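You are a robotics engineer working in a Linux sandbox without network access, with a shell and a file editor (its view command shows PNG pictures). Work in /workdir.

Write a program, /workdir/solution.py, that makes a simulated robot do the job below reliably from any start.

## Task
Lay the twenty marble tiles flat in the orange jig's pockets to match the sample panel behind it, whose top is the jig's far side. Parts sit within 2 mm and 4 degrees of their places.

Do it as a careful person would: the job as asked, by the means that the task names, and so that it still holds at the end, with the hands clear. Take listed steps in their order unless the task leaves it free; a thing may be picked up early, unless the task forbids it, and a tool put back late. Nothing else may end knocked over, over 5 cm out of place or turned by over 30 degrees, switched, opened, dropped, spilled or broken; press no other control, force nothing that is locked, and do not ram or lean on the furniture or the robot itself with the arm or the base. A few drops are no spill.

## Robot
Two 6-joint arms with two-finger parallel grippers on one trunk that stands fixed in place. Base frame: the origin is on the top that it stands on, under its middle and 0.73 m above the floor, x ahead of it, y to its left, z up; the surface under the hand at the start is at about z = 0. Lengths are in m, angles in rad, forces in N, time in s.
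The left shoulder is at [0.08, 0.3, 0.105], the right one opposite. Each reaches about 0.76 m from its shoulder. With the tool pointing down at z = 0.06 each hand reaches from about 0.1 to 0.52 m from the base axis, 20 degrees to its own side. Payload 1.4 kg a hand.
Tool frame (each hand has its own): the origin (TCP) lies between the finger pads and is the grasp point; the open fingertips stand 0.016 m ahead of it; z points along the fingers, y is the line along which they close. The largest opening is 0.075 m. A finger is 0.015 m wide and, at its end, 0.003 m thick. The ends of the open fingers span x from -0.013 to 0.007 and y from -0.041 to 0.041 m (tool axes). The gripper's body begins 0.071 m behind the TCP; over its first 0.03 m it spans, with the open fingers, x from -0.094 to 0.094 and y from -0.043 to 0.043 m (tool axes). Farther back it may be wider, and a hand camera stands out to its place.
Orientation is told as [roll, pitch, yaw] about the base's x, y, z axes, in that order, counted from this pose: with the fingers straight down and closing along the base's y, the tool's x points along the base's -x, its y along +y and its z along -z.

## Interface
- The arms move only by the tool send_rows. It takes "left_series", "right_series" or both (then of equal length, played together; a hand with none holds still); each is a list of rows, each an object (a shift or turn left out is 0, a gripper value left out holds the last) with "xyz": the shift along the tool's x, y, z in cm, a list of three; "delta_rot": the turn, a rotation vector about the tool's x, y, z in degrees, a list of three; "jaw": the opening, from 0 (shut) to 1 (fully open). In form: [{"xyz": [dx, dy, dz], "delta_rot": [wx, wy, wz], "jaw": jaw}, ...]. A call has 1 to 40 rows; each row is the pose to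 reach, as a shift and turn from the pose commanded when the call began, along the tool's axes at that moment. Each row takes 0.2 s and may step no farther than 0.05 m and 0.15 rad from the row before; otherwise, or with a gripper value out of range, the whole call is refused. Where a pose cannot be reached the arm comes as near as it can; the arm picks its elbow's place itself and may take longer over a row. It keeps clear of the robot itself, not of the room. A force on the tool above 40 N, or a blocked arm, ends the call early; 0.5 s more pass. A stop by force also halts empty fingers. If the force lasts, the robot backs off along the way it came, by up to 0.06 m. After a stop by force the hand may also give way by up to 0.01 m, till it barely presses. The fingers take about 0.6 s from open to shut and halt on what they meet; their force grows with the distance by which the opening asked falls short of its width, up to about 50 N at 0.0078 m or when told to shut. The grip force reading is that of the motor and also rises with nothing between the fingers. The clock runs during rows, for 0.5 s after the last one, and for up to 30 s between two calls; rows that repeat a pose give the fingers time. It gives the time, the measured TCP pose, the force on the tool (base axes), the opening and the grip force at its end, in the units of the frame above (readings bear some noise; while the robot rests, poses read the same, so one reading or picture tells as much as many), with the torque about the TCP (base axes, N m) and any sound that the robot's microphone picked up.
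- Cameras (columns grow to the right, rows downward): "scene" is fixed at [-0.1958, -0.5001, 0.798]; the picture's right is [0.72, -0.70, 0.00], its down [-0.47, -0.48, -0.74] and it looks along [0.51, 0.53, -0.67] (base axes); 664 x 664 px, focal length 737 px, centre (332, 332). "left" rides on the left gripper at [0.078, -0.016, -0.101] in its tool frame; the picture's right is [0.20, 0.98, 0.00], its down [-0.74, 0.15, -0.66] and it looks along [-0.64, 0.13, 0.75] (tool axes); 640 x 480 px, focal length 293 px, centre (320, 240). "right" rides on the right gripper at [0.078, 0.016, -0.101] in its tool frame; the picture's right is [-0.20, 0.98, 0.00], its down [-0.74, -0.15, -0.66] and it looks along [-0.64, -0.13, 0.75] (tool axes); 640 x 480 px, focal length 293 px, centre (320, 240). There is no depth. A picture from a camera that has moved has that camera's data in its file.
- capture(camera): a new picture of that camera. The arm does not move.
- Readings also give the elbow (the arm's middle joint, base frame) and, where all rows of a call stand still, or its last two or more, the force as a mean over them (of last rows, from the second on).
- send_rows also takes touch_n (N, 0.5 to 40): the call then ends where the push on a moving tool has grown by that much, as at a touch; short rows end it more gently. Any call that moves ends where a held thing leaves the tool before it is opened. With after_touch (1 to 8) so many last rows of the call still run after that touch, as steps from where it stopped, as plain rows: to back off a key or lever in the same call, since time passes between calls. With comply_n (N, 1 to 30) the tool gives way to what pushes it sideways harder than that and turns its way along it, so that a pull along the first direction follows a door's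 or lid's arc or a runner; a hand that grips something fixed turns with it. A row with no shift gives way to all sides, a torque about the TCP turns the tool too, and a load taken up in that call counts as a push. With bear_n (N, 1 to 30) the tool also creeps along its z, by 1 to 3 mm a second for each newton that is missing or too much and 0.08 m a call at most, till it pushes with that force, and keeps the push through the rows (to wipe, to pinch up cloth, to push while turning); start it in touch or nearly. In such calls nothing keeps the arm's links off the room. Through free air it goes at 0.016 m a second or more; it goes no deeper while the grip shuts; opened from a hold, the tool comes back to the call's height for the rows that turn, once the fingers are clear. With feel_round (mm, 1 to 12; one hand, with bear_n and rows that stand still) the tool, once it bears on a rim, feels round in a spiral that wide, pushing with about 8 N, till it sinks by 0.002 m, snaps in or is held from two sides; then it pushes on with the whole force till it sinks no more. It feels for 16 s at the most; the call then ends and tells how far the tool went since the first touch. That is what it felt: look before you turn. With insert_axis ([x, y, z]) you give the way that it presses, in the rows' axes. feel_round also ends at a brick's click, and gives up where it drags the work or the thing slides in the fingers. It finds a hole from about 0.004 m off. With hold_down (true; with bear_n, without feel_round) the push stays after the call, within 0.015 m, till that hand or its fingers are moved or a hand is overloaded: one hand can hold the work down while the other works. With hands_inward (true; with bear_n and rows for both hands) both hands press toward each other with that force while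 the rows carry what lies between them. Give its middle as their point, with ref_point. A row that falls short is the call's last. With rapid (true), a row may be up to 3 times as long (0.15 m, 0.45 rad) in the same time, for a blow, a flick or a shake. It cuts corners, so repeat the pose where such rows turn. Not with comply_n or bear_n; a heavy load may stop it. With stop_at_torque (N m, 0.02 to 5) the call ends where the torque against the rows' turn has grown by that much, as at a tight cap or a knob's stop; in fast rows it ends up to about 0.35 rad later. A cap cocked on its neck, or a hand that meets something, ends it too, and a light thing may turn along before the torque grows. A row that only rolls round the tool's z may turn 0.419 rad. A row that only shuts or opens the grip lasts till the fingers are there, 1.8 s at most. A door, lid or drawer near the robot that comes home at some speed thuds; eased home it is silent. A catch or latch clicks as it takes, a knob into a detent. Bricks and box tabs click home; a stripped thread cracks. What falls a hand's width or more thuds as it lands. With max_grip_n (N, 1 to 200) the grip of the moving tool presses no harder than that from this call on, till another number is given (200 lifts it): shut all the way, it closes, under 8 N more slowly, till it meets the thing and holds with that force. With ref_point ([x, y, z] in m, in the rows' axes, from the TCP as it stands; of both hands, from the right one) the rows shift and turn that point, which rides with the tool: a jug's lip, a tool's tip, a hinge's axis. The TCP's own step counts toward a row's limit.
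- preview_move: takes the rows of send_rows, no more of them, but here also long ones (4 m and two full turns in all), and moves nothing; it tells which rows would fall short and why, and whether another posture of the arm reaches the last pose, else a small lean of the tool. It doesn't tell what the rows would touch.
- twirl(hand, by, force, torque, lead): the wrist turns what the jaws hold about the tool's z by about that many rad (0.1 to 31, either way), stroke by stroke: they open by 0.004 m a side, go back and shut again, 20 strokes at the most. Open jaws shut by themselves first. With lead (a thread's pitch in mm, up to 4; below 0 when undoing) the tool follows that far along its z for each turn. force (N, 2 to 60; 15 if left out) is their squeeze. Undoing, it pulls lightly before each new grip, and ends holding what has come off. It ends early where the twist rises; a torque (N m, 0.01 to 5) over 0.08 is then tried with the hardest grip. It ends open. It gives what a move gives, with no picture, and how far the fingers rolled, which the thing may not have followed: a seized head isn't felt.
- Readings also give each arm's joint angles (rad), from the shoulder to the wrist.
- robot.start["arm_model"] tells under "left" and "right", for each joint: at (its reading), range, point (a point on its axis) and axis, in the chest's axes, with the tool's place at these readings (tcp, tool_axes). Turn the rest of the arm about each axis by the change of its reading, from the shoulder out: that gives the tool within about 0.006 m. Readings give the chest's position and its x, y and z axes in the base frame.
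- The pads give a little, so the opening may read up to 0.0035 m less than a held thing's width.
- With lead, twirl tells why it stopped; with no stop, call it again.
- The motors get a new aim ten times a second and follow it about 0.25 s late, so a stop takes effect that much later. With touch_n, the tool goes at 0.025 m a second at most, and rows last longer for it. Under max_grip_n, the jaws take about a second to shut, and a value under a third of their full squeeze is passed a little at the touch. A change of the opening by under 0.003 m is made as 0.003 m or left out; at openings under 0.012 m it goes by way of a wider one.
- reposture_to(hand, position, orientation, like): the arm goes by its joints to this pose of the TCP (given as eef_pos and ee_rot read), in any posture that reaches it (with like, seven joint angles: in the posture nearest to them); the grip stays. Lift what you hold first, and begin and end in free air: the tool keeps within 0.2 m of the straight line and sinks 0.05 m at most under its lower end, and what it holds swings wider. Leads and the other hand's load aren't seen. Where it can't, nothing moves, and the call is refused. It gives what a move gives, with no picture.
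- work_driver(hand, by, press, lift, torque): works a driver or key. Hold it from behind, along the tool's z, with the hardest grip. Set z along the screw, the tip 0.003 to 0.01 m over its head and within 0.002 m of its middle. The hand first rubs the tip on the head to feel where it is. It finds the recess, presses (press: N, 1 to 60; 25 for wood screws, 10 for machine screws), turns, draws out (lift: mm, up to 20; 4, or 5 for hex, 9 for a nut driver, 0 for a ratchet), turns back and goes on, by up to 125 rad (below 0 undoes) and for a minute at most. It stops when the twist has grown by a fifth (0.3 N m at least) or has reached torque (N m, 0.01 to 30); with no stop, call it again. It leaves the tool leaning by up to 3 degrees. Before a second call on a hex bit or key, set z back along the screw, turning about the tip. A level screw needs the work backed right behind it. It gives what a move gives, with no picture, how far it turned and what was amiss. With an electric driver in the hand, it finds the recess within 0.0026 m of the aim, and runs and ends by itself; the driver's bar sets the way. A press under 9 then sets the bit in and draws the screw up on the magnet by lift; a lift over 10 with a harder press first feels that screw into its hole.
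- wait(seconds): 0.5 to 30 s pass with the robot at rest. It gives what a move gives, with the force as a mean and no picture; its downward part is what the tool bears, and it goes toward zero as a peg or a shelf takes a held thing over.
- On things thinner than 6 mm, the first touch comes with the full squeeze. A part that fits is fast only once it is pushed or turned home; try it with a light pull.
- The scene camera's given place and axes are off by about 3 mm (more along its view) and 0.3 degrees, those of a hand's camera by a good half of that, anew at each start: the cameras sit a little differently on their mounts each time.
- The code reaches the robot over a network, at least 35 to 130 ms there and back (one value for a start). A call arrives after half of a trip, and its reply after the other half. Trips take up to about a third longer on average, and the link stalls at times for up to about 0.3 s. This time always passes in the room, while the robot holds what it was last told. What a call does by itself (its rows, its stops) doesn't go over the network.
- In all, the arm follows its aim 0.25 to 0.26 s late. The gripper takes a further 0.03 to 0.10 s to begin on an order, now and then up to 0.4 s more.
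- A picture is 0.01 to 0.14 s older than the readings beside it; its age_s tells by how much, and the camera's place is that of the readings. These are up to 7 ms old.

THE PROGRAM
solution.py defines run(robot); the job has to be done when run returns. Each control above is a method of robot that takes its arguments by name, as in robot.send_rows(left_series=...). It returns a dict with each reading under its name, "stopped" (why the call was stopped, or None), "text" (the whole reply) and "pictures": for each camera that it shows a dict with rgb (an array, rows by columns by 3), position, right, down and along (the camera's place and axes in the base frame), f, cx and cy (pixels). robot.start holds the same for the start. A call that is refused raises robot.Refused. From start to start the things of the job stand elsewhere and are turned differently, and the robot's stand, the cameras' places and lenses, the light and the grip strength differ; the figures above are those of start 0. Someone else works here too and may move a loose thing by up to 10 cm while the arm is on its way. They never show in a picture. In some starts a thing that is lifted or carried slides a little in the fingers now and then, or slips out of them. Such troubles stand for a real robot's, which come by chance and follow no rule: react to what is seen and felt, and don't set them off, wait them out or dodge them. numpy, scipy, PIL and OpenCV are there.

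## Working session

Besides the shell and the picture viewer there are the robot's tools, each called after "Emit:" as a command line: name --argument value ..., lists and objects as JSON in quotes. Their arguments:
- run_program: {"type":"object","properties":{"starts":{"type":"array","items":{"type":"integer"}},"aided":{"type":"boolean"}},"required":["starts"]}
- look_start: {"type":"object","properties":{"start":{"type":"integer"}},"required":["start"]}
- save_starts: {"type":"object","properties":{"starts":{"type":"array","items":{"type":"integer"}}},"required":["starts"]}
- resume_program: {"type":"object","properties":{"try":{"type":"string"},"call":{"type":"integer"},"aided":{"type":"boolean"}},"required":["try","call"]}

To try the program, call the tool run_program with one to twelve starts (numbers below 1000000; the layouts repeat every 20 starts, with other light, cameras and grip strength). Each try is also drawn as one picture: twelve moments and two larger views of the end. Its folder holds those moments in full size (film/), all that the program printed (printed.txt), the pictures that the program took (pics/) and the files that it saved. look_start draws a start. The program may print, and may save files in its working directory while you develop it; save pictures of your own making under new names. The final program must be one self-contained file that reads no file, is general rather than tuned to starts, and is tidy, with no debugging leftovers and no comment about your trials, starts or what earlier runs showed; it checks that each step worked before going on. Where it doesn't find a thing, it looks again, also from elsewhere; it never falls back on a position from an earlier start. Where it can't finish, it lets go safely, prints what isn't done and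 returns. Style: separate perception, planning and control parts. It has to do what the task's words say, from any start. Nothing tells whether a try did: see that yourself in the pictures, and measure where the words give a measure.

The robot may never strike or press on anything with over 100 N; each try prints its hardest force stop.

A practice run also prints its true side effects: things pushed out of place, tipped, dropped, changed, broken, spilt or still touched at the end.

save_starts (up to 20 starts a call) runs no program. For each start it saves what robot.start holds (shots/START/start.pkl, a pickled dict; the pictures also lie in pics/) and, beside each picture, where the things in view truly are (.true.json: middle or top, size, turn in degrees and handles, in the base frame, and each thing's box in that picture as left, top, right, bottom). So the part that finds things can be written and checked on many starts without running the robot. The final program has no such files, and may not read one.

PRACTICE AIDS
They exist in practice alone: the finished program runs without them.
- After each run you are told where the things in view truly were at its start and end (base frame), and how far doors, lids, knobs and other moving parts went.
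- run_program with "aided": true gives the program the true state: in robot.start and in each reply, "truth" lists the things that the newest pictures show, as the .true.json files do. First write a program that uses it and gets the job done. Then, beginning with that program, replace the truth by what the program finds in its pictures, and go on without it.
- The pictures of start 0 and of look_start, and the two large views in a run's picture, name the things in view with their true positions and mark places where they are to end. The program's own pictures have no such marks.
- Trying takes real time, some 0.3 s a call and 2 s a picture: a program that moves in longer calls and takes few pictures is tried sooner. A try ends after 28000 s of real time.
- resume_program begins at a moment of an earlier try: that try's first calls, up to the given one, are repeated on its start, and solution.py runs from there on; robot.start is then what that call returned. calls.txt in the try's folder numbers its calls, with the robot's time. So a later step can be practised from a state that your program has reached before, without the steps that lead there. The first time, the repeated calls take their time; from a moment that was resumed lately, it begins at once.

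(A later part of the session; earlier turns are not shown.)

```bash
cd /workdir; cat parts/g_job.py
```

```text
MOST_STEPS, MOST_SETBACKS, MOST_NIPS = 220, 45, 4


class Job:
    """The work, step by step; each step looks at how it went."""

    def __init__(self, robot):
        self.robot = robot
        self.hands = {side: Hand(robot, side) for side in SIDES}
        self.bench = self.planner = self.move = self.aim = None
        self.active, self.parked, self.setbacks = "left", set(), 0
        self.fallen, self.mislaid, self.scene_shift = [], [], np.eye(4)

    def attempt(self, action, *arguments):
        """What the action gives, or None after a setback.

        A fallen tile is to be looked for; any other failure counts against the pose that the hand was making for.
        """
        try:
            return action(*arguments)
        except Setback as setback:
            print(f"Setback: {setback}")
            self.setbacks += 1
            if isinstance(setback, Slip):
                self.fallen.append(setback.tile)
            elif self.aim:
                self.planner.shunned.append(self.aim)
            self.aim = None

    # ---- Moving

    def rise(self, hand, extra=0.0):
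        if hand.squeezes and not hand.load:
            hand.release(10 * MM)
        goal = raised(self.planner.hover(hand, hand.pose), extra)
        if goal[2, 3] - hand.pose[2, 3] > 6 * MM:
            hand.shift(goal, 8 * MM)

    def follow_route(self, hand, goal, opening=None):
        self.rise(hand)
        route = self.planner.route(hand, goal)
        if route is None:
            raise Setback(f"the {hand.side} hand has no clear way")
        hand.move(paced(route, 30 * MM), None if hand.load else opening)

    def park(self, *sides):
        for side in sides:
            if side not in self.parked:
                self.follow_route(self.hands[side], self.planner.parking[side], MAX_OPENING)
                self.parked.add(side)

    def park_both(self):
        self.park(self.active, other_side(self.active))

    def travel(self, hand, goal, opening=MAX_OPENING):
        """Brings a hand over the goal, with the other one out of its way."""
        self.aim = hand.side, goal
        self.park(other_side(hand.side))
        self.active = hand.side
        self.parked.discard(hand.side)
        self.follow_route(hand, self.planner.hover(hand, goal), opening)

    # ---- Looking

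    def robot_spheres(self, looking=None):
        arms = [arm_spheres(side, hand.pose)[HAND_SPHERES.stop if side == looking else 0:] for side, hand in self.hands.items()]
        return np.concatenate([MAST] + arms)

    def look(self, hand):
        """Takes in a picture from the hand's camera; returns its view and the loose tiles that it measured."""
        view = hand.view_of(hand.capture())
        view.cover_solids(self.bench.fixtures, self.robot_spheres(hand.side))
        held = hand.load_in_world() if hand.load else None
        if held:
            place_held(view, held, hand.in_base_axes(SLIDE_SPREAD))
        measured = self.bench.study(view, held)
        if measured is None:
            raise Setback(f"the {hand.side} camera's picture doesn't match the jig")
        hand.learn(view, held)
        self.bench.weigh_laid(view, held)
        return view, measured

    def tour(self, action, target, distance, count, sides=SIDES, direction=(0, 0, -1)):
        """Brings a camera to one viewpoint of the target after another, and yields what action(hand) gives there."""
        def visit(hand, pose):
            self.travel(hand, pose)
            return action(hand)

        eyes = []
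        for _ in range(count):
            viewpoint = self.planner.viewpoint(sides, target, distance, direction, eyes)
            if viewpoint is None:
                return
            hand, pose = self.hands[viewpoint[0]], viewpoint[1]
            eyes.append(apply(pose, hand.mount[:3, 3]))
            if outcome := self.attempt(visit, hand, pose):
                yield outcome

    def scene_view(self, reply=None):
        """The scene camera's view, and the spheres round the robot at that time."""
        picture = (reply or self.robot.capture(camera="scene"))["pictures"]["scene"]
        return View(picture, stated_pose(picture), spread(*[1e-6] * 6)), self.robot_spheres()

    def study_scene(self, view, spheres):
        view.pose = self.scene_shift @ view.pose
        view.prior = view.pose, view.covariance
        if self.bench.pattern is None:
            self.bench.pattern = read_panel(view, self.bench.jig)[0]
        view.cover_solids(self.bench.fixtures, spheres)
        self.bench.study(view)

    # ---- Getting to know the bench

    def survey(self):
        scenes, seen = self.seek_jig_in_scene()
        self.set_up(self.seek_jig_by_hand() if seen is None else seen)
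        self.attempt(self.park_both)
        scenes.append(self.scene_view())
        doubt = 25 * MM if seen is None else 0.008 * np.linalg.norm(scenes[0][0].eye - seen[:3, 3])
        for side in SIDES[::-1]:
            self.hands[side].calibration.doubt_base(doubt)
            for distance, first in ((0.26, True), (0.2, False)):
                calibrate = functools.partial(self.calibrate, with_mount=first)
                if not any(self.tour(calibrate, self.bench.jig[:3, 3], distance, 5, [side])):
                    raise Setback(f"the {side} camera can't make out the jig")
        shift = self.anchor_world()
        if seen is not None:
            self.scene_shift = shift
        for scene in scenes:
            self.study_scene(*scene)
        panel, facing = apply(self.bench.jig, PANEL_MIDDLE), self.bench.jig[:3, :3] @ turn_y(30 * DEG)[:, 0]
        if self.bench.pattern is None and not any(self.tour(self.read_sample, panel, 0.32, 6, SIDES, facing)):
            raise Setback("the sample panel can't be read")

    def set_up(self, jig):
        self.bench = Bench(jig)
        self.planner = Planner(self.bench, self.hands)
        self.parked.clear()

    def anchor_world(self):
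        """Shifts the jig to where the two hands' views agree that it is; returns that shift."""
        shift = -np.mean([hand.calibration.base_shift for hand in self.hands.values()], axis=0)
        for hand in self.hands.values():
            hand.calibration.shift_world(shift)
        shift = make_pose(position=[*shift, 0])
        self.set_up(shift @ self.bench.jig)
        return shift

    def swing(self, hand, angle, radius):
        """Draws an arm in to this radius and swings it outward to this angle, high over the bench."""
        start = joint_angles(hand.side, hand.pose)
        drawn_in = joint_angles(hand.side, folded_pose(hand.side, start[0], radius))
        swung = np.r_[OUTWARD[hand.side] * angle, drawn_in[1:]]
        angles = np.r_[np.linspace(start, drawn_in, 20), np.linspace(drawn_in, swung, 20)]
        hand.move(paced(joint_axes(hand.side, angles)[2], 30 * MM))

    def seek_jig_in_scene(self):
        """Views from the scene camera, with the arms ever elsewhere till the jig shows well; and its pose or None."""
        scenes = [self.scene_view(self.robot.start)]
        jig, support = find_jig(scenes[0][0])
        for radius in (0.22, 0.34):
            if support < 0.7:
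                for side, hand in self.hands.items():
                    in_the_way = OUTWARD[side] * scenes[0][0].eye[1] > 0.3
                    self.attempt(self.swing, hand, 70 * DEG if in_the_way else 0, radius)
                scenes.append(self.scene_view())
                jig, support = max((jig, support), find_jig(scenes[-1][0]), key=lambda found: found[1])
        return scenes, jig if support > 0.3 else None

    def seek_jig_by_hand(self):
        for angle, hand in itertools.product((-35 * DEG, -10 * DEG), self.hands.values()):
            self.attempt(self.swing, hand, angle, 0.2)
            view = hand.view_of(hand.capture())
            self.attempt(self.swing, hand, 0, 0.2)
            jig = match_jig(view)
            if jig is not None and align_with_jig(view, jig):
                return jig
        raise Setback("the jig can't be found")

    def calibrate(self, hand, with_mount):
        """Learns where the hand truly is from a view of the empty jig; False if the jig doesn't show."""
        picture = hand.capture()
        if with_mount:
            hand.check_mount(picture)
        view = hand.view_of(picture)
        if not align_with_jig(view, self.bench.jig):
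            return False
        hand.learn(view, None)
        return True

    def read_sample(self, hand):
        self.bench.pattern = read_panel(hand.view_of(hand.capture()), self.bench.jig)[0]
        return self.bench.pattern is not None

    # ---- Finding tiles

    def looks_round(self):
        """Looks for loose tiles, ever more thoroughly, and yields after each look."""
        for afresh in (False, True):
            self.park_both()
            self.bench.bare &= not afresh
            self.study_scene(*self.scene_view())
            yield
            visited = []
            while (spot := self.bench.unseen_spot(visited)) is not None:
                visited.append(spot)
                yield any(self.tour(self.look, spot, 0.22, 2))
            while self.mislaid:
                tile = self.mislaid.pop()
                yield self.bench.lacks(tile.colour) and self.hunt(tile, 0.13)

    def hunt(self, lost, reach):
        """Looks from up to three sides for a tile that was last known near here, however it lies; tells if it was found."""
        known, views, spot = self.bench.tiles(), [], np.r_[lost.xy, TILE_HEIGHT]
        for view, measured in self.tour(self.look, spot, 0.15 + reach, 3):
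            new = [tile for tile in measured
                   if tile.colour == lost.colour and not any(same_place(tile, other) for other in known)]
            if any(np.linalg.norm(tile.xy - lost.xy) < reach or not self.bench.lacks(lost.colour) for tile in new):
                return True
            views.append(view)
            stray = find_stray(views, lost.colour, spot, reach, self.bench.jig, self.bench.tiles()) if len(views) > 1 else None
            if stray and stray.match > 0.14:
                self.bench.add_stray(stray)
                return True
        return False

    def recover(self, hand):
        """Lifts the hand well clear of a tile that has fallen, and finds that tile."""
        lost = self.fallen.pop()
        self.attempt(self.rise, hand, 0.05)
        if not (self.hunt(lost, 0.075) or self.hunt(lost, 0.13)):
            self.mislaid.append(lost)

    def sight(self, hand, tile, must_show=True):
        """The tile as the hand's camera now measures it."""
        for seen in self.look(hand)[1]:
            if seen.colour == tile.colour and same_place(seen, tile):
                seen.pose = max(seen.alike(seen.pose), key=lambda pose: pose[:3, 0] @ tile.pose[:3, 0])
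                return seen
        if not must_show and tile in self.bench.loose:
            return tile
        self.bench.strike_off(tile)
        self.mislaid.append(tile)
        raise Setback(f"a {tile.colour} tile isn't where it was")

    # ---- Moving a tile

    def pick(self, move):
        hand, width = self.hands[move.side], grip_width(move.tile, move.grasp)
        self.travel(hand, move.tile.pose @ move.grasp, width + 2 * FINGER_ROOM)
        tile = self.sight(hand, move.tile)
        goal = tile.pose @ move.grasp
        cost = self.planner.finger_cost(tile, move.grasp[None, None]) + self.planner.work_cost(hand.side, goal[None])
        if not np.isfinite(cost):
            raise Setback(f"there is no room to take a {tile.colour} tile this way")
        hand.settle(raised(goal, 18 * MM), 2.5 * MM, 8 * MM)
        for tries in range(3):
            hand.settle(goal, 2 * MM, 1.5 * MM)
            tile = self.sight(hand, tile, must_show=False)
            goal = tile.pose @ move.grasp
            hand.settle(goal, 1.5 * MM, 0.7 * MM)
            hand.set_opening(0)
            gripped = hand.grips(width) and hand.opening < width + 4.5 * MM
            if gripped and (tries == 2 or hand.miss(goal)[1] < (1.1 if move.by_rim else 3) * MM):
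                break
            hand.set_opening(width + 2 * FINGER_ROOM)
            if not gripped:
                raise Setback(f"the fingers didn't get hold of a {tile.colour} tile")
        self.bench.strike_off(tile)
        self.lift(hand, tile, move)

    def rescue(self, move):
        """Takes up a stray tile; should that fail, it has to be found anew."""
        hand, width, goal = self.hands[move.side], grip_width(move.tile, move.grasp), move.tile.pose @ move.grasp
        self.travel(hand, goal, width + 2 * FINGER_ROOM)
        self.look(hand)
        self.fallen.append(move.tile)
        if move.tile not in self.bench.loose:
            raise Setback(f"a stray {move.tile.colour} tile isn't where it was")
        self.bench.loose.remove(move.tile)
        hand.settle(raised(goal, 22 * MM), 2 * MM, 8 * MM)
        hand.settle(goal, 1.5 * MM, 1 * MM)
        hand.set_opening(0)
        if not hand.grips(width):
            raise Setback(f"the fingers didn't get hold of a stray {move.tile.colour} tile")
        self.fallen.pop()
        self.lift(hand, move.tile, move)

    def lift(self, hand, tile, move):
        hand.take(tile)
        self.move = move
        self.rise(hand)

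    def deliver(self, hand):
        """Tries once to lay the held tile; else puts it down where it can be taken better."""
        place = self.planner.pocket_place(hand, self.move.pocket) if self.move.by_rim else None
        self.move = self.move._replace(by_rim=False)
        if place is None:
            self.put_down(hand)
        else:
            self.lay(hand, place)

    def put_down(self, hand):
        place = self.planner.ground_place(hand, self.move.pocket)
        if place is None:
            self.study_scene(*self.scene_view())
            raise Setback("there is no room to put a tile down")
        self.travel(hand, place @ inverse(hand.load.pose))
        self.look(hand)
        tile = hand.load.moved_to(place, None)
        if any(other.distance(tile.corners()).min() < 8 * MM or same_place(other, tile) for other in self.bench.loose):
            raise Setback("a place on the bench is no longer free")
        hand.settle(raised(place, 4 * MM) @ inverse(hand.load.pose), 3 * MM, 2 * MM)
        hand.shift(raised(place, -0.5 * MM) @ inverse(hand.load.pose), 3 * MM, touching=True)
        tile.pose[:2, 3] = (hand.pose @ hand.load.pose)[:2, 3]
        (self.fallen if self.move.tile.is_stray or place[2, 2] < 0.99 else self.bench.loose).append(tile)
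        hand.release(10 * MM)
        self.rise(hand)

    def load_miss(self, hand, goal):
        """How far sideways a new picture has the held tile from this pose."""
        self.look(hand)
        if not hand.load_shows:
            raise Setback("the held tile can't be made out")
        return hand.miss(goal @ inverse(hand.load.pose))[0]

    def line_up(self, hand, place):
        """Holds the tile just over its pocket's ribs, as exactly as the camera can tell."""
        over = raised(place, RIB_TOP - FLOOR + 3.5 * MM)
        for _ in range(3):
            hand.settle(over @ inverse(hand.load.pose), 0.7 * MM, 1.7 * MM)
            if self.load_miss(hand, over) < 0.9 * MM:
                return

    def ease_in(self, hand, place):
        """Lowers the tile into the pocket, circling ever wider; tells whether it sank between the ribs."""
        goal = raised(place, -1 * MM) @ inverse(hand.load.pose)
        ring, approach = turn_z(np.linspace(0, 2 * np.pi, 9))[:, :, 0], [*paced([hand.pose, goal], 3 * MM), goal]
        for radius in (1.6 * MM, 3 * MM, 4.2 * MM):
            hand.move([*approach, *make_pose(position=radius * ring) @ goal, goal], touching=True)
            if (hand.pose @ hand.load.pose)[2, 3] - place[2, 3] < 4.2 * MM:
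                return True
            approach = []
        return False

    def lay(self, hand, place):
        self.travel(hand, place @ inverse(hand.load.pose))
        self.load_miss(hand, place)
        hand.settle(raised(place, TILE_HEIGHT + 6 * MM) @ inverse(hand.load.pose), 1.3 * MM, 4 * MM)
        for _ in range(3):
            self.line_up(hand, place)
            if self.ease_in(hand, place):
                break
        self.bench.mark_laid(self.move.pocket)
        hand.release(3.8 * MM)
        self.leave_tile(hand)

    def leave_tile(self, hand):
        hand.shift(raised(hand.pose, 12 * MM), 5 * MM)
        hand.shift(raised(hand.pose, 16 * MM), opening=MAX_OPENING)
        self.look(hand)

    # ---- Shifting a tile with the fingertips

    def drag(self, drag):
        """Sets the fingertips down behind a tile, or on it, and slides it along the bench."""
        hand = self.hands[drag.side]
        self.travel(hand, drag.tile.pose @ drag.rake, RAKE_OPENING + 2 * FINGER_ROOM)
        tile = self.sight(hand, drag.tile, must_show=False)
        hand.set_opening(RAKE_OPENING)
        hand.settle(raised(tile.pose @ drag.rake, 5 * MM), 2 * MM, 2 * MM)
        path = tile.pose @ make_pose(position=np.linspace(0, drag.shift, 13))
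        sunk = raised(path @ drag.rake, -RAKE_DEPTH)
        hand.move([*paced([hand.pose, sunk[0]], 3 * MM), *sunk], touching=True)
        self.bench.strike_off(tile)
        self.bench.loose.append(tile.moved_to(path[-1], None))
        self.rise(hand, 10 * MM)
        hand.set_opening(RAKE_OPENING + 2 * FINGER_ROOM)
        if any(same_place(seen, tile) for seen in self.look(hand)[1]):
            raise Setback(f"a {tile.colour} tile didn't slide")

    def nip_home(self, tile):
        """Closes the fingertips just over the laid tiles; that pushes one that hangs on a rib into its pocket."""
        rise = np.abs((inverse(tile.pose) @ tile.likeliest)[2, :2]) * tile.half[:2]
        lengthwise = not tile.nips[-1] if tile.nips else bool(rise[0] > rise[1] + 0.5 * MM)
        tile.nips.append(lengthwise)
        cost, side, nip = self.planner.best_nip(tile, lengthwise)
        if not np.isfinite(cost):
            raise Setback(f"a {tile.colour} tile in the jig is out of reach")
        hand, width, goal = self.hands[side], grip_width(tile, nip), tile.pose @ nip
        self.travel(hand, goal, width + 2 * FINGER_ROOM)
        for height in (9 * MM, 0):
            self.look(hand)
            hand.settle(raised(goal, height), 0.8 * MM + height / 6, 0.8 * MM + height / 4)
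        hand.set_opening(width - 7 * MM)
        hand.set_opening(width + FINGER_ROOM)
        tile.forget()
        self.leave_tile(hand)

    # ---- Checking the laid tiles

    def make_sure(self, tile):
        """Looks at a laid tile from other sides till it is plain how it lies."""
        views = self.tour(self.look, tile.pose[:3, 3], 0.18, 3)
        while abs(tile.seating) < PLAIN_SEATING and not tile.is_missing and next(views, None):
            pass

    def inspect(self):
        """Judges all laid tiles afresh."""
        for tile in self.bench.laid.values():
            tile.forget()
        list(self.tour(self.look, self.bench.jig[:3, 3], 0.21, 3))
        for tile in self.bench.laid.values():
            self.make_sure(tile)

    def faults(self):
        return [pocket for pocket, tile in self.bench.laid.items()
                if tile.is_missing or tile.seating < (0 if len(tile.nips) < MOST_NIPS else -PLAIN_SEATING)]

    def mend(self, pocket):
        tile = self.bench.laid[pocket]
        self.make_sure(tile)
        if pocket not in self.faults():
            return
        if tile.is_missing:
            self.fallen.append(self.bench.laid.pop(pocket))
        elif len(tile.nips) < MOST_NIPS:
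            self.nip_home(tile)
        else:
            self.bench.loose.append(self.bench.laid.pop(pocket).moved_to(tile.likeliest, None))

    # ---- The whole job

    def step(self):
        """Does the next piece of work; False when nothing more can be done."""
        hand = self.hands[self.active]
        if hand.load:
            self.deliver(hand)
        elif self.fallen:
            self.recover(hand)
        elif move := self.planner.next_rescue():
            self.rescue(move)
        elif self.faults():
            self.mend(self.faults()[0])
        elif not self.bench.empty_pockets():
            self.inspect()
            return bool(self.faults())
        elif (move := self.planner.next_move(self.active)) is None:
            return any(self.planner.next_move(self.active) or self.planner.next_rescue() or self.faults()
                       for _ in self.looks_round())
        elif isinstance(move, Drag):
            self.drag(move)
        else:
            self.pick(move)
        return True

    def work(self):
        self.survey()
        for _ in range(MOST_STEPS):
            if self.setbacks > MOST_SETBACKS or self.attempt(self.step) is False:
                return

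    def finish(self):
        """Puts down what is still held and takes both hands out of the way."""
        hand = self.hands[self.active]
        for _ in range(4 if self.planner else 0):
            if hand.load:
                self.attempt(self.put_down, hand)
            if not hand.load:
                self.attempt(self.park_both)

    def undone(self):
        if self.bench is None or self.bench.pattern is None:
            return ["no tile is laid"]
        return [f"no {self.bench.pattern[pocket]} tile lies flat in the pocket at row {pocket[0] + 1}, column {pocket[1] + 1}"
                for pocket in self.bench.empty_pockets() + self.faults()]


def run(robot):
    job = Job(robot)
    try:
        job.work()
    except Setback as setback:
        print(f"Stopped: {setback}")
    job.finish()
    print("\n".join(f"Not done: {what}" for what in job.undone()) or "All twenty tiles lie in their pockets.")
```

```bash
cd /workdir; python fin.py 22; cat fin.py
```

```text
# the last close pictures of each try of a run
import sys,glob,cv2,numpy as np
ims=[]
for k in sys.argv[1:]:
  for d in sorted(glob.glob('runs/%03d_*'%int(k))):
    fs=sorted((f for f in glob.glob(d+'/pics/*.png') if 'scene' not in f),key=lambda f:int(f.split('/')[-1].split('_')[0]))[-3:]
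    for f in fs if len(fs)==3 else []:
        im=cv2.imread(f)[:360,80:560].copy(); cv2.putText(im,d[5:],(5,20),0,.7,(255,0,255),2); ims.append(im)
cv2.imwrite('v/a.png',np.vstack([np.hstack(ims[i:i+3]) for i in range(0,len(ims),3)]))
```

View /workdir/v/a.png

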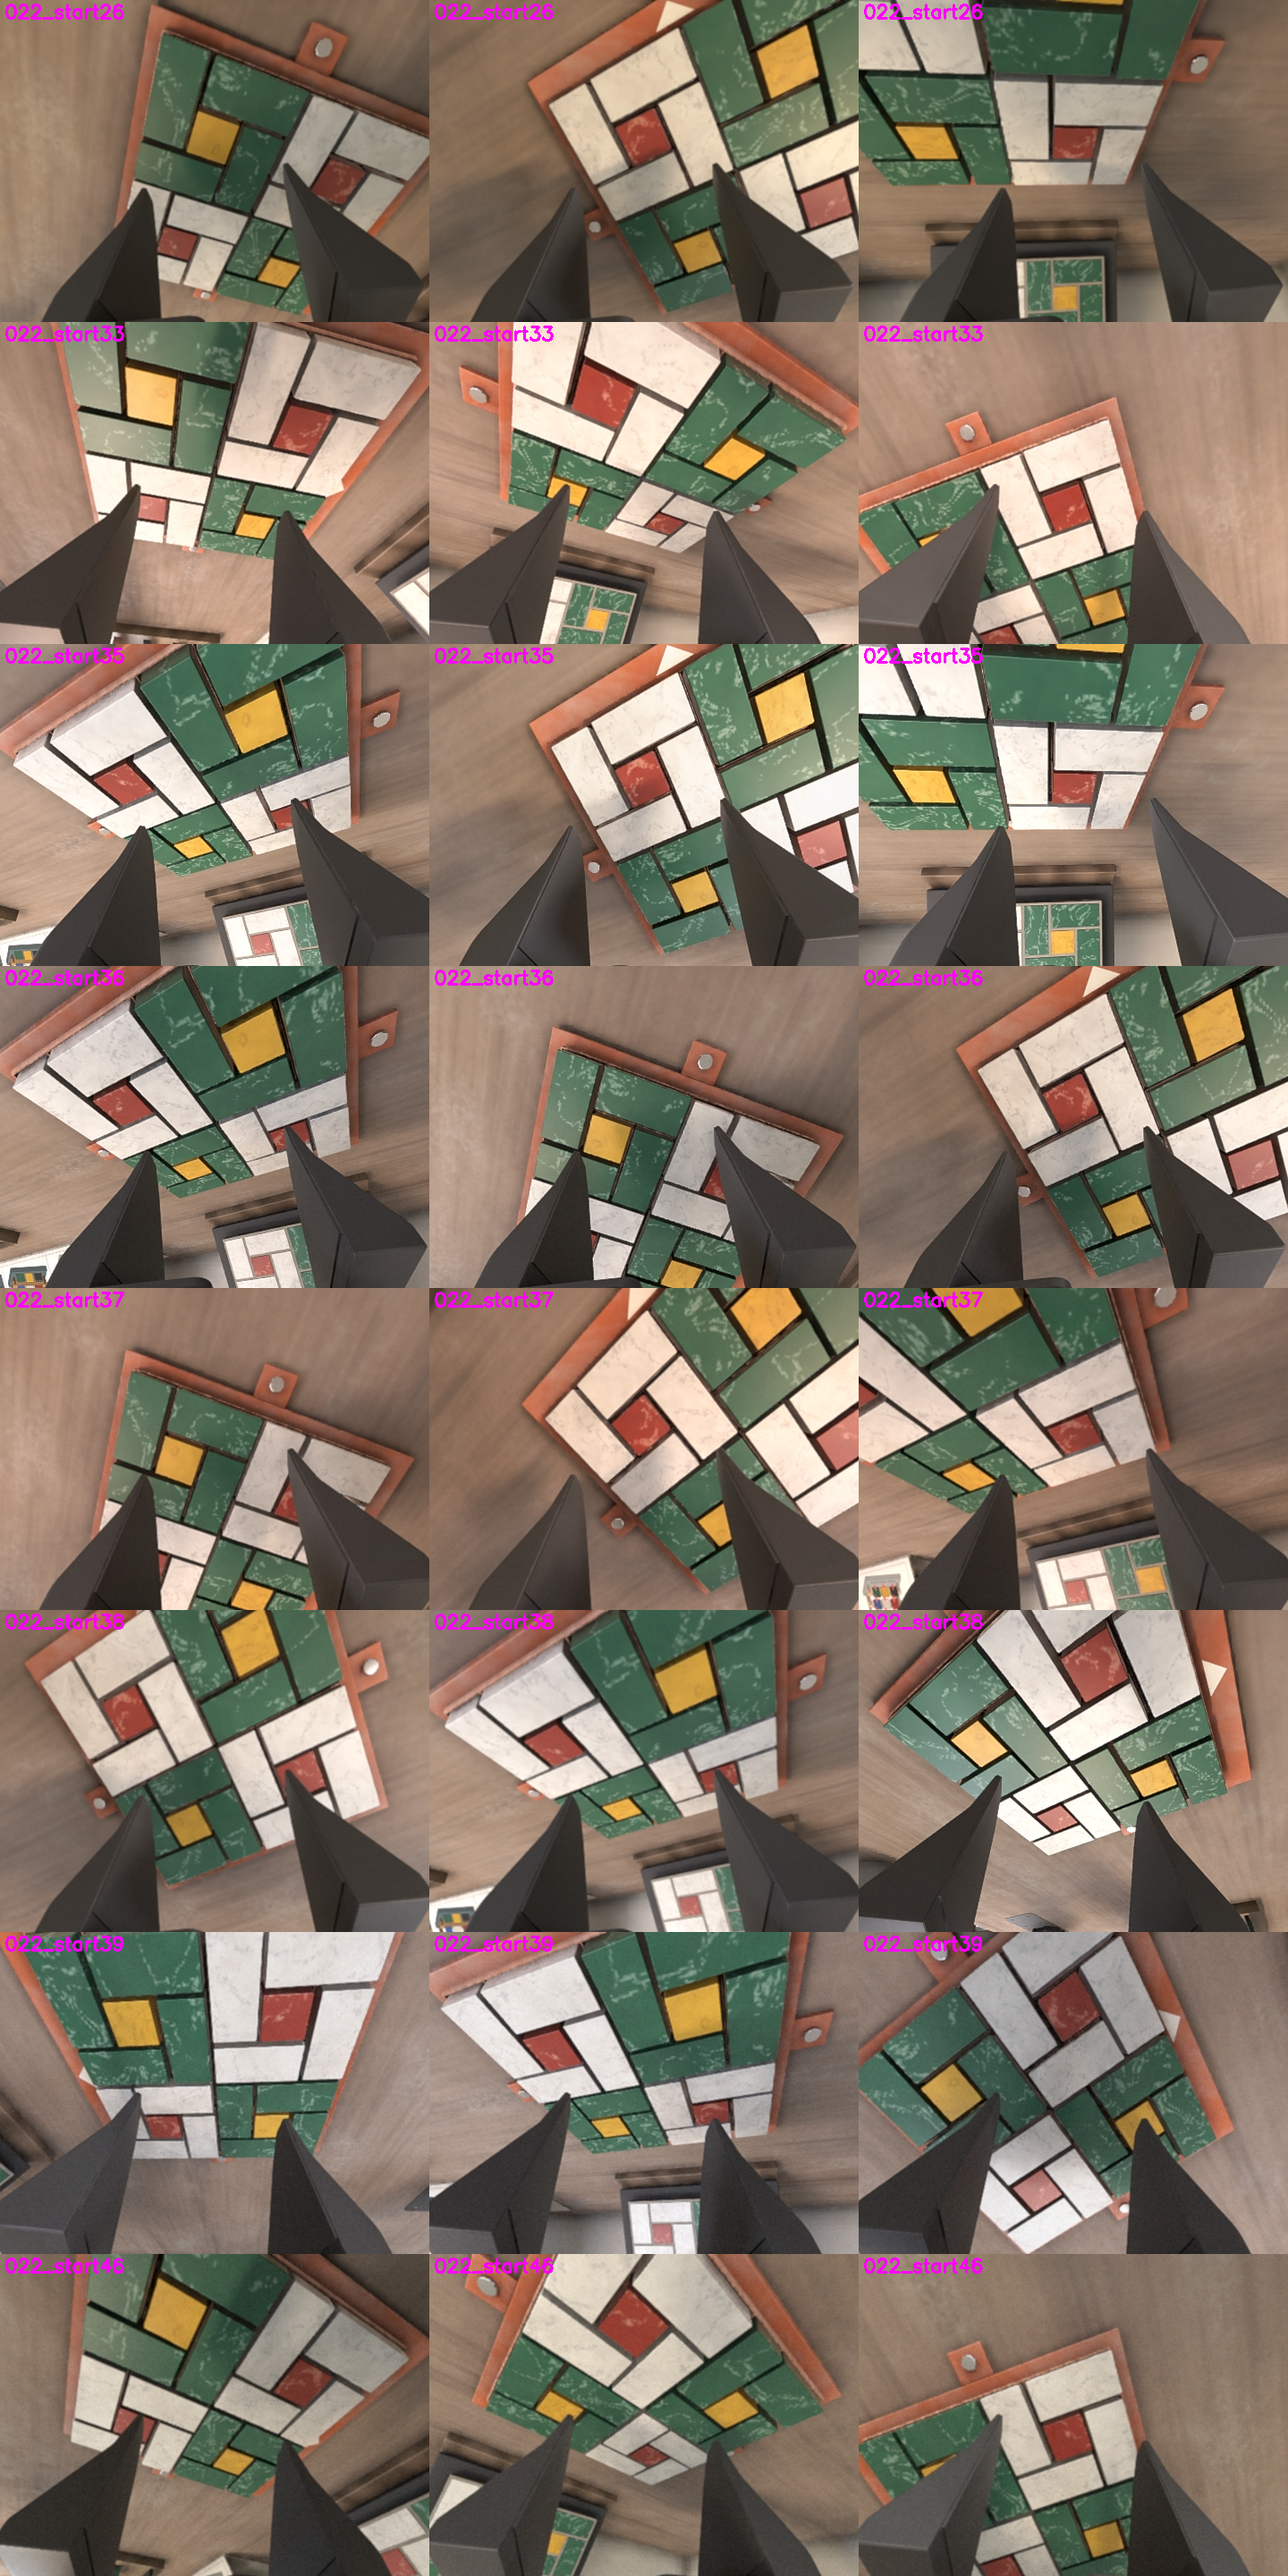

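```bash
cd /workdir; cat parts/d_bench.py parts/f_control.py; cat parts/z_dev.py
```

```text
# ---- What is known of the bench ------------------------------------------------------

GROUND_STEP = 5 * MM
PLAIN_SEATING = 2.5


def top_points(tile):
    grid = np.linspace(-0.75, 0.75, 5)
    return apply(tile.pose, np.array([[a, b, 1] for a in grid for b in grid]) * tile.half)


def same_place(first, second):
    return np.linalg.norm(first.pose[:3, 3] - second.pose[:3, 3]) < 14 * MM


def pooled_support(bodies):
    """How many edge points of these bodies showed, and what share of them fitted."""
    seen = sum(body.seen for body in bodies)
    return seen, sum(body.seen * body.support for body in bodies) / max(seen, 1)


class LaidTile(Tile):
    """A tile that was put into a pocket, with what pictures say for each way that it may lie there."""

    def __init__(self, colour, pose):
        super().__init__(colour, pose, flat_spread(0.6 * MM, 1 * DEG))
        poses, self.flat = ways_to_lie(self.size)
        self.ways, self.nips = pose @ poses, []
        self.forget()

    def forget(self):
        self.scores, self.most = np.zeros((2, len(self.ways)))

    def weigh(self, view, others):
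        score, most = evidence(view, self, self.ways, others)
        self.scores += score
        self.most += most

    @property
    def likeliest(self):
        return self.ways[self.scores.argmax()]

    @property
    def is_missing(self):
        best = self.scores.argmax()
        return self.most[best] > 8 and self.scores[best] < 0.2 * self.most[best]

    @property
    def seating(self):
        """By how much the pictures speak for a tile flat in its pocket against one that hangs on a rib."""
        return self.scores[self.flat].max() - self.scores[~self.flat].max()


class Bench:
    """The jig, the tiles in it, the loose tiles and the ground that has been seen bare."""

    def __init__(self, jig):
        self.jig = jig
        self.fixtures = furniture(jig) + BASE_PLATES
        self.pattern, self.loose, self.laid = None, [], {}
        x, y = np.meshgrid(np.arange(-0.4, 0.39, GROUND_STEP), np.arange(-0.56, 0.49, GROUND_STEP), indexing="ij")
        self.ground = apply(jig, np.stack([x, y, np.zeros_like(x)], -1))
        self.open = self.is_open(self.ground[..., :2])
        self.bare = np.zeros(x.shape, bool)

    def is_open(self, xy):
        """Whether a loose tile could lie here."""
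        points = np.insert(xy, 2, TILE_HEIGHT / 2, axis=-1)
        free = np.min([box.distance(points) for box in self.fixtures], axis=0) > 6 * MM
        near = np.min([np.linalg.norm(xy - base[:2], axis=-1) for base in ARM_BASES.values()], axis=0) < 0.8
        return free & near & (xy[..., 0] > -0.04) & (np.linalg.norm(xy, axis=-1) > 0.065) & ~over_jig(self.jig, xy)

    def tiles(self, apart_from=None):
        return [tile for tile in [*self.loose, *self.laid.values()] if tile is not apart_from]

    def strays(self):
        return [tile for tile in self.loose if tile.is_stray]

    def empty_pockets(self):
        return [pocket for pocket in POCKETS if pocket not in self.laid]

    def count(self, colour):
        return sum(tile.colour == colour for tile in self.tiles())

    def lacks(self, colour):
        return self.count(colour) < list(self.pattern.values()).count(colour)

    def proper_tile(self, pocket):
        return Tile(self.pattern[pocket], pocket_pose(self.jig, pocket))

    def is_covered(self, pocket):
        """Whether a stray tile lies in the way of this pocket."""
        points = top_points(self.proper_tile(pocket))
        return any(tile.distance(points).min() < 12 * MM for tile in self.strays())

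    def strike_off(self, tile):
        """Notes that no loose tile lies at this one's place any more."""
        self.loose = [other for other in self.loose if not same_place(other, tile)]

    def mark_laid(self, pocket):
        self.laid[pocket] = LaidTile(self.pattern[pocket], pocket_pose(self.jig, pocket))

    def add_stray(self, tile):
        """Notes a tile that has fallen; it counts as laid if it lies in or on a pocket that is meant for it."""
        for other in self.laid.values():
            if np.linalg.norm(other.xy - tile.xy) < 0.07:
                other.forget()
        for pocket in self.empty_pockets():
            if self.pattern[pocket] == tile.colour and tile.lies_flat:
                steps = np.abs(difference(tile.alike(tile.pose), pocket_pose(self.jig, pocket)))
                if np.any(np.all(steps < [4.5 * MM, 4.5 * MM, 4 * MM, 20 * DEG, 20 * DEG, 7 * DEG], axis=1)):
                    return self.mark_laid(pocket)
        self.loose.append(tile)

    # ---- Taking in a picture

    def study(self, view, held=None):
        """Fits the camera, the held tile and all else in view to a picture, and notes what it showed.

        Returns the loose tiles that it measured, or None if the picture can't be squared with the jig.
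        """
        laid, carried = [tile for tile in self.laid.values() if view.is_near(tile.xy)], [held] if held else []
        for radii in ((6, 4, 2.5), (14, 10, 6, 4, 2.5)):
            if held:
                held.pose = view.prior[0] @ inverse(view.pose) @ held.pose
            for body in [view] + laid:
                body.pose = body.prior[0]
            fit(view, radii, self.jig, laid, held, self.loose, rigid=True)
            tiles = self.tiles_in(view, carried)
            unseen = [known for known in self.loose if not any(same_place(known, tile) for tile in tiles)]
            fit(view, (2.5, 1.5, 1.5), self.jig, tiles + laid, held, unseen)
            seen, support = pooled_support([view] + laid)
            if seen < 80 or support > 0.7:
                break
        for tile in laid:
            tile.pose = tile.prior[0]
        if seen >= 80 and support < 0.5:
            return None
        for tile in tiles + carried:
            tile.match = match_of([view], tile, [other for other in tiles + laid + carried if other is not tile])
        measured = [tile for tile in tiles if tile.seen >= 10 and tile.match > 0.2 and tile.support + tile.match > 1.0
                    and view.shows(top_points(tile), carried).mean() > 0.6]
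        self.note_tiles(view, measured, carried)
        self.note_ground(view, carried)
        return measured

    def tiles_in(self, view, carried):
        """The loose tiles that may be in the picture: the known ones, and any that their colour gives away."""
        groups = [[tile] for tile in self.loose
                  if not tile.is_stray and view.is_near(tile.xy) and view.shows(top_points(tile), carried).mean() > 0.5]
        for tile in find_tiles(view, self.is_open, [*self.laid.values(), *self.strays(), *carried]):
            group = next((group for group in groups if group[0].size == tile.size and same_place(group[0], tile)), None)
            if group:
                group.append(tile)
            elif tile.match > 0.6:
                groups.append([tile])
        tiles = [place_loose(view, group, [other for other in self.tiles() + carried if not same_place(other, group[0])])
                 for group in groups]
        return [tile for k, tile in enumerate(tiles) if not any(same_place(tile, other) for other in tiles[:k])]

    def note_tiles(self, view, measured, carried):
        def is_gone(tile):
            shown = top_points(tile)[view.shows(top_points(tile), carried)]
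            return view.is_near(tile.xy) and len(shown) > 15 and sample(view.colours["wood"], view.project(shown)).mean() > 0.7

        self.loose = [known for known in self.loose if not is_gone(known)]
        for tile in sorted(measured, key=lambda tile: tile.match):
            self.loose = [known for known in self.loose if tile.distance(known.pose[:3, 3]) > 5 * MM] + [tile]

    def weigh_laid(self, view, held):
        """Adds what a close picture says of the laid tiles that are still in doubt."""
        for tile in self.laid.values():
            if tile.seating < 2 * PLAIN_SEATING and np.linalg.norm(tile.pose[:3, 3] - view.eye) < 0.3:
                tile.weigh(view, self.tiles(tile) + ([held] if held else []))

    def note_ground(self, view, carried):
        cells = self.open & ~self.bare & view.is_near(self.ground[..., :2])
        points = self.ground[cells]
        self.bare[cells] = view.shows(points, self.loose + carried) & (sample(view.colours["wood"], view.project(points)) > 0.5)

    # ---- Room on the bench

    def room_on(self, cells, margin):
        """For each cell of the ground, how far it is inside these cells, less the loose tiles and a margin round them."""
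        for tile in self.loose:
            cells = cells & (tile.distance(self.ground) > margin)
        return cv2.distanceTransform(np.pad(cells, 1).astype(np.uint8), cv2.DIST_L2, 5)[1:-1, 1:-1] * GROUND_STEP

    def free_spots(self):
        """Places where a tile can be put down, and the room that each has."""
        room = self.room_on(self.bare, 3 * MM)[::4, ::4]
        return self.ground[::4, ::4][room > 38 * MM], room[room > 38 * MM]

    def unseen_spot(self, visited):
        """The most promising place where a tile could lie unseen, or None."""
        room = self.room_on(self.open & ~self.bare, 8 * MM)
        for spot in visited:
            room[np.linalg.norm(self.ground - spot, axis=-1) < 0.05] = 0
        spots, room = self.ground[room > 11 * MM], room[room > 11 * MM]
        if len(spots) == 0:
            return None
        return spots[np.argmin(np.linalg.norm(spots - self.jig[:3, 3], axis=1) - 4 * np.minimum(room, 0.04))]


# ======================================================================================
# Control
# ======================================================================================

GRIP_FORCE = 20
MOST_ROWS = 40
LAG_LIMIT = np.array([15 * MM, 15 * MM, 20 * MM, 3 * DEG, 3 * DEG, 3 * DEG])
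# How a tile lies between the fingers, in the tool's axes: as it was gripped, and after it has slid.
GRIP_SPREAD = spread(1 * MM, 0.5 * MM, 1 * MM, 0.5 * DEG, 1.5 * DEG, 0.6 * DEG)
SLIDE_SPREAD = spread(3 * MM, 0.5 * MM, 2.5 * MM, 0.5 * DEG, 5 * DEG, 0.6 * DEG)


class Setback(Exception):
    """A step that didn't work out; the job goes on from wherever that left it."""


class Slip(Setback):
    """A tile has left the fingers about here."""

    def __init__(self, tile):
        super().__init__(f"a {tile.colour} tile slipped out of the fingers")
        self.tile = tile


def read_pose(reply, side):
    return make_pose(Rotation.from_euler("xyz", reply[side + "_ee_rot"]).as_matrix() @ TOOL_DOWN, reply[side + "_eef_pos"])


def paced(poses, stride, swivel=0.11):
    """Rows along a path, evenly paced but for a gentle start and end."""
    poses = np.array(poses)
    steps = difference(poses[1:], poses[:-1])
    lengths = np.maximum(np.linalg.norm(steps[:, :3], axis=1) / stride, np.linalg.norm(steps[:, 3:], axis=1) / swivel)
    marks = np.r_[0, np.cumsum(lengths + 1e-6)]
    strides = np.ones(int(np.ceil(marks[-1])))
    if len(strides) > 2:
        strides = np.r_[0.4, strides, 0.3]
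    places = np.interp(np.cumsum(strides) / strides.sum() * marks[-1], marks, np.arange(len(poses)))
    index = np.minimum(places.astype(int), len(steps) - 1)
    return nudge(poses[index], steps[index] * (places - index)[:, None])


class Hand:
    """One arm with its gripper and camera. Poses given to it are true ones, not read ones."""

    def __init__(self, robot, side):
        self.robot, self.side = robot, side
        self.command, self.lag = read_pose(robot.start, side), np.zeros(6)
        self.calibration = Calibration(side, self.command)
        self.note(robot.start)
        picture = robot.start["pictures"][side]
        self.stated_mount = inverse(self.read) @ stated_pose(picture)
        self.mount, self.mount_quality = self.stated_mount, 0.0
        self.load, self.load_shows = None, False
        self.check_mount(picture)

    def check_mount(self, picture):
        """Takes the camera's place on the hand from this picture if the fingers show better in it than before."""
        mount, quality = fit_mount(picture, self.mount, self.opening)
        if quality > self.mount_quality:
            self.mount, self.mount_quality = mount, quality

    def note(self, reply):
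        self.read, self.opening = read_pose(reply, self.side), reply[self.side + "_gripper_width"]
        self.squeezes = reply[self.side + "_gripper_force"] > 4
        self.calibration.follow(self.read)

    @property
    def pose(self):
        return self.calibration.true_pose(self.read)

    def outline(self):
        """Points of the fingers and of their load, in the tool's frame."""
        return np.concatenate([finger_points(self.opening)] + ([self.load.corners()] if self.load else []))

    def play(self, commands, opening=None, **options):
        """Sends commanded poses as rows, in one call, and checks how it ended."""
        steps = difference(inverse(self.command) @ np.array(commands), np.eye(4))
        rows = [{"xyz": (step[:3] * 100).tolist(), "delta_rot": (step[3:] / DEG).tolist()} for step in steps]
        if opening is not None:
            rows = [dict(row, jaw=float(np.clip(opening / MAX_OPENING, 0, 1))) for row in rows]
        try:
            reply = self.robot.send_rows(**{self.side + "_series": rows}, **options)
        except self.robot.Refused as refusal:
            raise Setback(f"a move was refused: {refusal}") from refusal
        self.note(reply)
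        fell_short = any(key.startswith(self.side + " hand out of reach") for key in reply)
        self.command, self.lag = (self.read, np.zeros(6)) if reply["stopped"] or fell_short else (commands[-1], self.lag)
        if self.load and not self.grips(grip_width(self.load, inverse(self.load.pose))):
            fallen, self.load = self.load_in_world(), None
            raise Slip(fallen)
        if reply["stopped"] or fell_short:
            raise Setback(reply["stopped"] or f"the {self.side} hand fell short")

    def move(self, poses, opening=None, touching=False):
        """Goes through these poses; in free air it learns by how much the soft arm trails its command."""
        commands = [nudge(self.calibration.read_pose(pose), self.lag) for pose in poses]
        for first in range(0, len(commands), MOST_ROWS):
            self.play(commands[first:first + MOST_ROWS], opening)
        if not touching:
            self.lag = np.clip(self.lag + 0.7 * (difference(self.command, self.read) - self.lag), -LAG_LIMIT, LAG_LIMIT)

    def shift(self, goal, stride=12 * MM, **options):
        self.move(paced([self.pose, goal], stride), **options)

    def miss(self, goal):
        """How far the fingertips are from where the goal has them: sideways, counting the turn, and in height."""
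        step = carried_step(self.pose[:3, 3], apply(self.pose, [0, 0, TIP + 5 * MM])) @ difference(goal, self.pose)
        return np.linalg.norm(step[:2]) + 0.02 * abs(step[5]), abs(step[2])

    def settle(self, goal, sideways, upright):
        """Corrects the pose till it is so near the goal; tells whether it had to move."""
        for tries in range(10):
            if np.all(np.array(self.miss(goal)) < np.array([sideways, upright]) * (1 + 0.08 * tries)):
                return tries > 0
            self.shift(goal, 7 * MM)
        if max(self.miss(goal)) > 4 * MM:
            raise Setback(f"the {self.side} hand is held off its place")
        return True

    def set_opening(self, opening):
        self.play([self.command], opening, max_grip_n=GRIP_FORCE)

    def grips(self, width):
        return self.squeezes and self.opening > width - 4.5 * MM

    def release(self, room):
        self.load = None
        self.set_opening(self.opening + room)

    def take(self, tile):
        """Notes that the shut fingers hold this tile, which they have squared up and centred."""
        pose = inverse(self.pose) @ tile.face_up().pose
        across = np.argmax(np.abs(pose[1, :3]))
        rotation = turn(np.cross(pose[:3, across] * np.sign(pose[1, across]), [0, 1, 0])) @ pose[:3, :3]
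        self.load = Tile(tile.colour, make_pose(rotation, pose[:3, 3] * [1, 0, 1]), GRIP_SPREAD)

    def in_base_axes(self, covariance):
        axes = np.kron(np.eye(2), self.pose[:3, :3])
        return axes @ covariance @ axes.T

    def load_in_world(self):
        return self.load.moved_to(self.pose @ self.load.prior[0], self.in_base_axes(GRIP_SPREAD))

    def learn(self, view, held):
        """Takes over where a fitted picture has the camera and the held tile."""
        self.calibration.learn(self.mount, view)
        self.load_shows = held is not None and held.match > 0 and held.match + held.support > 0.8
        if self.load_shows:
            self.load.pose = self.mount @ inverse(view.pose) @ held.pose
            self.load.prior = self.mount @ inverse(view.prior[0]) @ held.prior[0], GRIP_SPREAD

    def capture(self):
        picture = self.robot.capture(camera=self.side)["pictures"][self.side]
        self.read = stated_pose(picture) @ inverse(self.stated_mount)
        self.calibration.follow(self.read)
        return picture

    def view_of(self, picture):
        """The picture with the pose that the calibration expects of the camera."""
        view = View(picture, *self.calibration.expect(self.mount)[:2])
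        view.cover_hand(self.mount, self.opening)
        return view


# ---- development only
import pickle, time as _time, traceback
class Recorder:
    def __init__(self, robot):
        self._r = robot; self.start = robot.start; self.Refused = robot.Refused; self.log = []; self.n = 0; self.truth = None; self.t = 0
    def __getattr__(self, name):
        f = getattr(self._r, name)
        def call(**kw):
            self.n += 1
            try: r = f(**kw)
            except self.Refused as e:
                self.log.append((name, kw, ('refused', str(e)))); raise
            k = dict(r); k.pop('text', None) if name != 'preview_move' and not r.get('stopped') else 0
            if 'truth' in r: self.truth = r['truth']
            if 'time' in r: self.t = r['time']
            if r.get('pictures'): k['pictures'] = {c: {a: b for a, b in p.items() if a != 'rgb'} for c, p in r['pictures'].items()}
            self.log.append((name, kw, k)); return r
        return call
np.set_printoptions(precision=2, suppress=True, linewidth=200)
_D = dict(states={}, rec=None, lays=0, picks=0)
def _say(*a): print(f"[{_D['rec'].n} {_D['rec'].t:.0f}s]", *a, flush=True)
def _u(step): return np.round(np.r_[step[:3] / MM, step[3:] / DEG], 1).tolist()
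def _pk(t): return (t.colour, t.pose.copy(), t.prior, t.support, t.seen, t.size)
def _wrap(cls, name, before=None, after=None):
    f = getattr(cls, name)
    def g(self, *a, **k):
        c = before(self, *a, **k) if before else None
        r = f(self, *a, **k)
        if after: after(self, c, r, *a, **k)
        return r
    setattr(cls, name, g)
def _study_before(b, view, held=None, *a, **k):
    H = _D['job'].hands[_D['job'].active]
    _D['states'][_D['rec'].n] = dict(prior=view.prior, jig=b.jig, loose=[_pk(t) for t in b.loose], laid={p: _pk(t) for p, t in b.laid.items()},
        held=_pk(H.load_in_world()) if held else None, hands={s: dict(mount=h.mount, opening=h.opening, pose=h.pose) for s, h in _D['job'].hands.items()}, pattern=b.pattern)
def _study_after(b, c, r, view, held=None, *a, **k):
    s = _D['states'][_D['rec'].n]; s['pose'] = view.pose
    _say('   look inn', _u(difference(view.pose, view.prior[0])), 'jig %d/%.2f' % pooled_support([view] + list(b.laid.values())),
         'meas', None if r is None else len(r), 'loose', len(b.loose),
         (f'held {held.support:.2f}/{held.match:.2f} ' + str(_u(difference(view.prior[0] @ inverse(view.pose) @ held.pose, s['held'][1])))
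          + (' SLID' if not np.allclose(held.prior[0], s['held'][1]) else '')) if held else '')
_wrap(Bench, 'study', _study_before, _study_after)
def _doubts(b): return ' '.join('%d:%+.1f%s' % (POCKETS.index(p), t.seating, 'M' if t.is_missing else '') for p, t in b.laid.items() if t.seating < PLAIN_SEATING or t.is_missing)
_wrap(Bench, 'weigh_laid', None, lambda b, c, r, *a: _doubts(b) and _say('     doubt', _doubts(b)))
def _tile(t): return '%s %s %s yaw %d tilt %d' % (t.colour, np.round(np.array(t.size) / MM).astype(int).tolist(), t.pose[:3, 3].round(3).tolist(), round(yaw_of(t.pose) / DEG), round(np.arccos(min(t.pose[2, 2], 1)) / DEG))
_wrap(Job, 'pick', lambda j, m: _say('PICK', m.side, _tile(m.tile), 'w', round(grip_width(m.tile, m.grasp) / MM),
      'tilt', round(np.arccos(min(1, -m.grasp[2, 2])) / DEG), 'rim', m.by_rim, 'pocket', POCKETS.index(m.pocket)))
_wrap(Job, 'lay', lambda j, h, *a: _say('LAY', POCKETS.index(j.move.pocket)), lambda j, c, r, h, *a: _say('  laid', len(j.bench.laid), 'seating %.1f' % j.bench.laid[j.move.pocket].seating, _u(difference(j.bench.laid[j.move.pocket].likeliest, j.bench.laid[j.move.pocket].pose))))
_wrap(Job, 'put_down', None, lambda j, c, r, h: _say('PUT', _tile((j.fallen or j.bench.loose)[-1])))
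_wrap(Job, 'drag', lambda j, d: _say('DRAG', d.side, _tile(d.tile), d.shift, 'tilt', round(np.arccos(min(1, -d.rake[2, 2])) / DEG), 'tip', (apply(d.rake, [0, 0, TIP])[:2] / MM).round()))
_wrap(Job, 'rescue', lambda j, m: _say('RESCUE', m.side, _tile(m.tile), 'w', round(grip_width(m.tile, m.grasp) / MM), 'tip', (apply(m.tile.pose @ m.grasp, [0, 0, TIP]) / MM).round().tolist(), 'tilt', round(np.arccos(min(1, -(m.tile.pose @ m.grasp)[2, 2])) / DEG)))
_wrap(Job, 'nip_home', lambda j, t: _say('NIP', t.nips, _tile(t), '%.1f' % t.seating, _u(difference(t.likeliest, t.pose))), lambda j, c, r, t: _say('  nipped %.1f' % t.seating, t.nips, _u(difference(t.likeliest, t.pose))))
_wrap(Job, 'hunt', lambda j, t, r: _say('HUNT', _tile(t), r), lambda j, c, r, *a: _say('  hunted', r))
_wrap(Job, 'inspect', lambda j: _say('INSPECT'), lambda j, c, r: _say('  inspected', ' '.join('%.0f' % j.bench.laid[p].seating for p in POCKETS)))
_wrap(Job, 'ease_in', lambda j, h, p: _say('  ease from', _u(difference(h.pose @ h.load.pose, p))), lambda j, c, r, h, p: _say('  eased', r, _u(difference(h.pose @ h.load.pose, p))))
_wrap(Job, 'looks_round', lambda j: _say('SEARCH', [_tile(t) for t in j.bench.loose]))
_wrap(Job, 'survey', None, lambda j, c, r: _say('SURVEYED', j.bench.jig[:2, 3].round(4), round(yaw_of(j.bench.jig) / DEG, 2), ''.join(c[0] for c in j.bench.pattern.values()), len(j.bench.loose)))
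_wrap(Job, 'anchor_world', lambda j: _say('ANCHOR', j.bench.jig[:2, 3].round(4), [(h.calibration.base_shift / MM).round(1) for h in j.hands.values()]))
_wrap(Job, '__init__', lambda j, r: _D.update(job=j))
_wrap(Hand, 'check_mount', None, lambda h, c, r, p: h.mount_quality < 9 and _say('   mount', h.side, round(h.mount_quality, 2), _u(difference(h.mount, h.stated_mount))))
_wrap(Calibration, 'learn', lambda c, m, v: _say('   align inn', _u(difference(v.pose, v.prior[0])), v.seen, round(v.support, 2)) if _D['rec'].n not in _D['states'] else 0)
_wrap(Setback, '__init__', lambda s, *a: _say('SETBACK', *a))
_find_stray = find_stray
def find_stray(views, *a):
    t0 = _time.process_time(); t = _find_stray(views, *a); _say('   stray', len(views), t and (_tile(t), round(t.match, 2)), 'cpu %.1f' % (_time.process_time() - t0)); return t
class _Cap(Exception): pass
def _cap(j):
    if _D['rec'].t > _D.get('cap', 1700): _say('CAP'); j.setbacks = 999
_wrap(Job, 'step', None, lambda j, c, r: _cap(j))
_run = run
def run(robot):
    rec = _D['rec'] = Recorder(robot); t0 = _time.process_time()
    try: _run(rec)
    except Exception: traceback.print_exc(); print(traceback.format_exc())
    finally:
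        _say('END cpu', round(_time.process_time() - t0))
        pickle.dump(dict(start=rec.start, log=rec.log, states=_D['states']), open('log.pkl', 'wb'))
```

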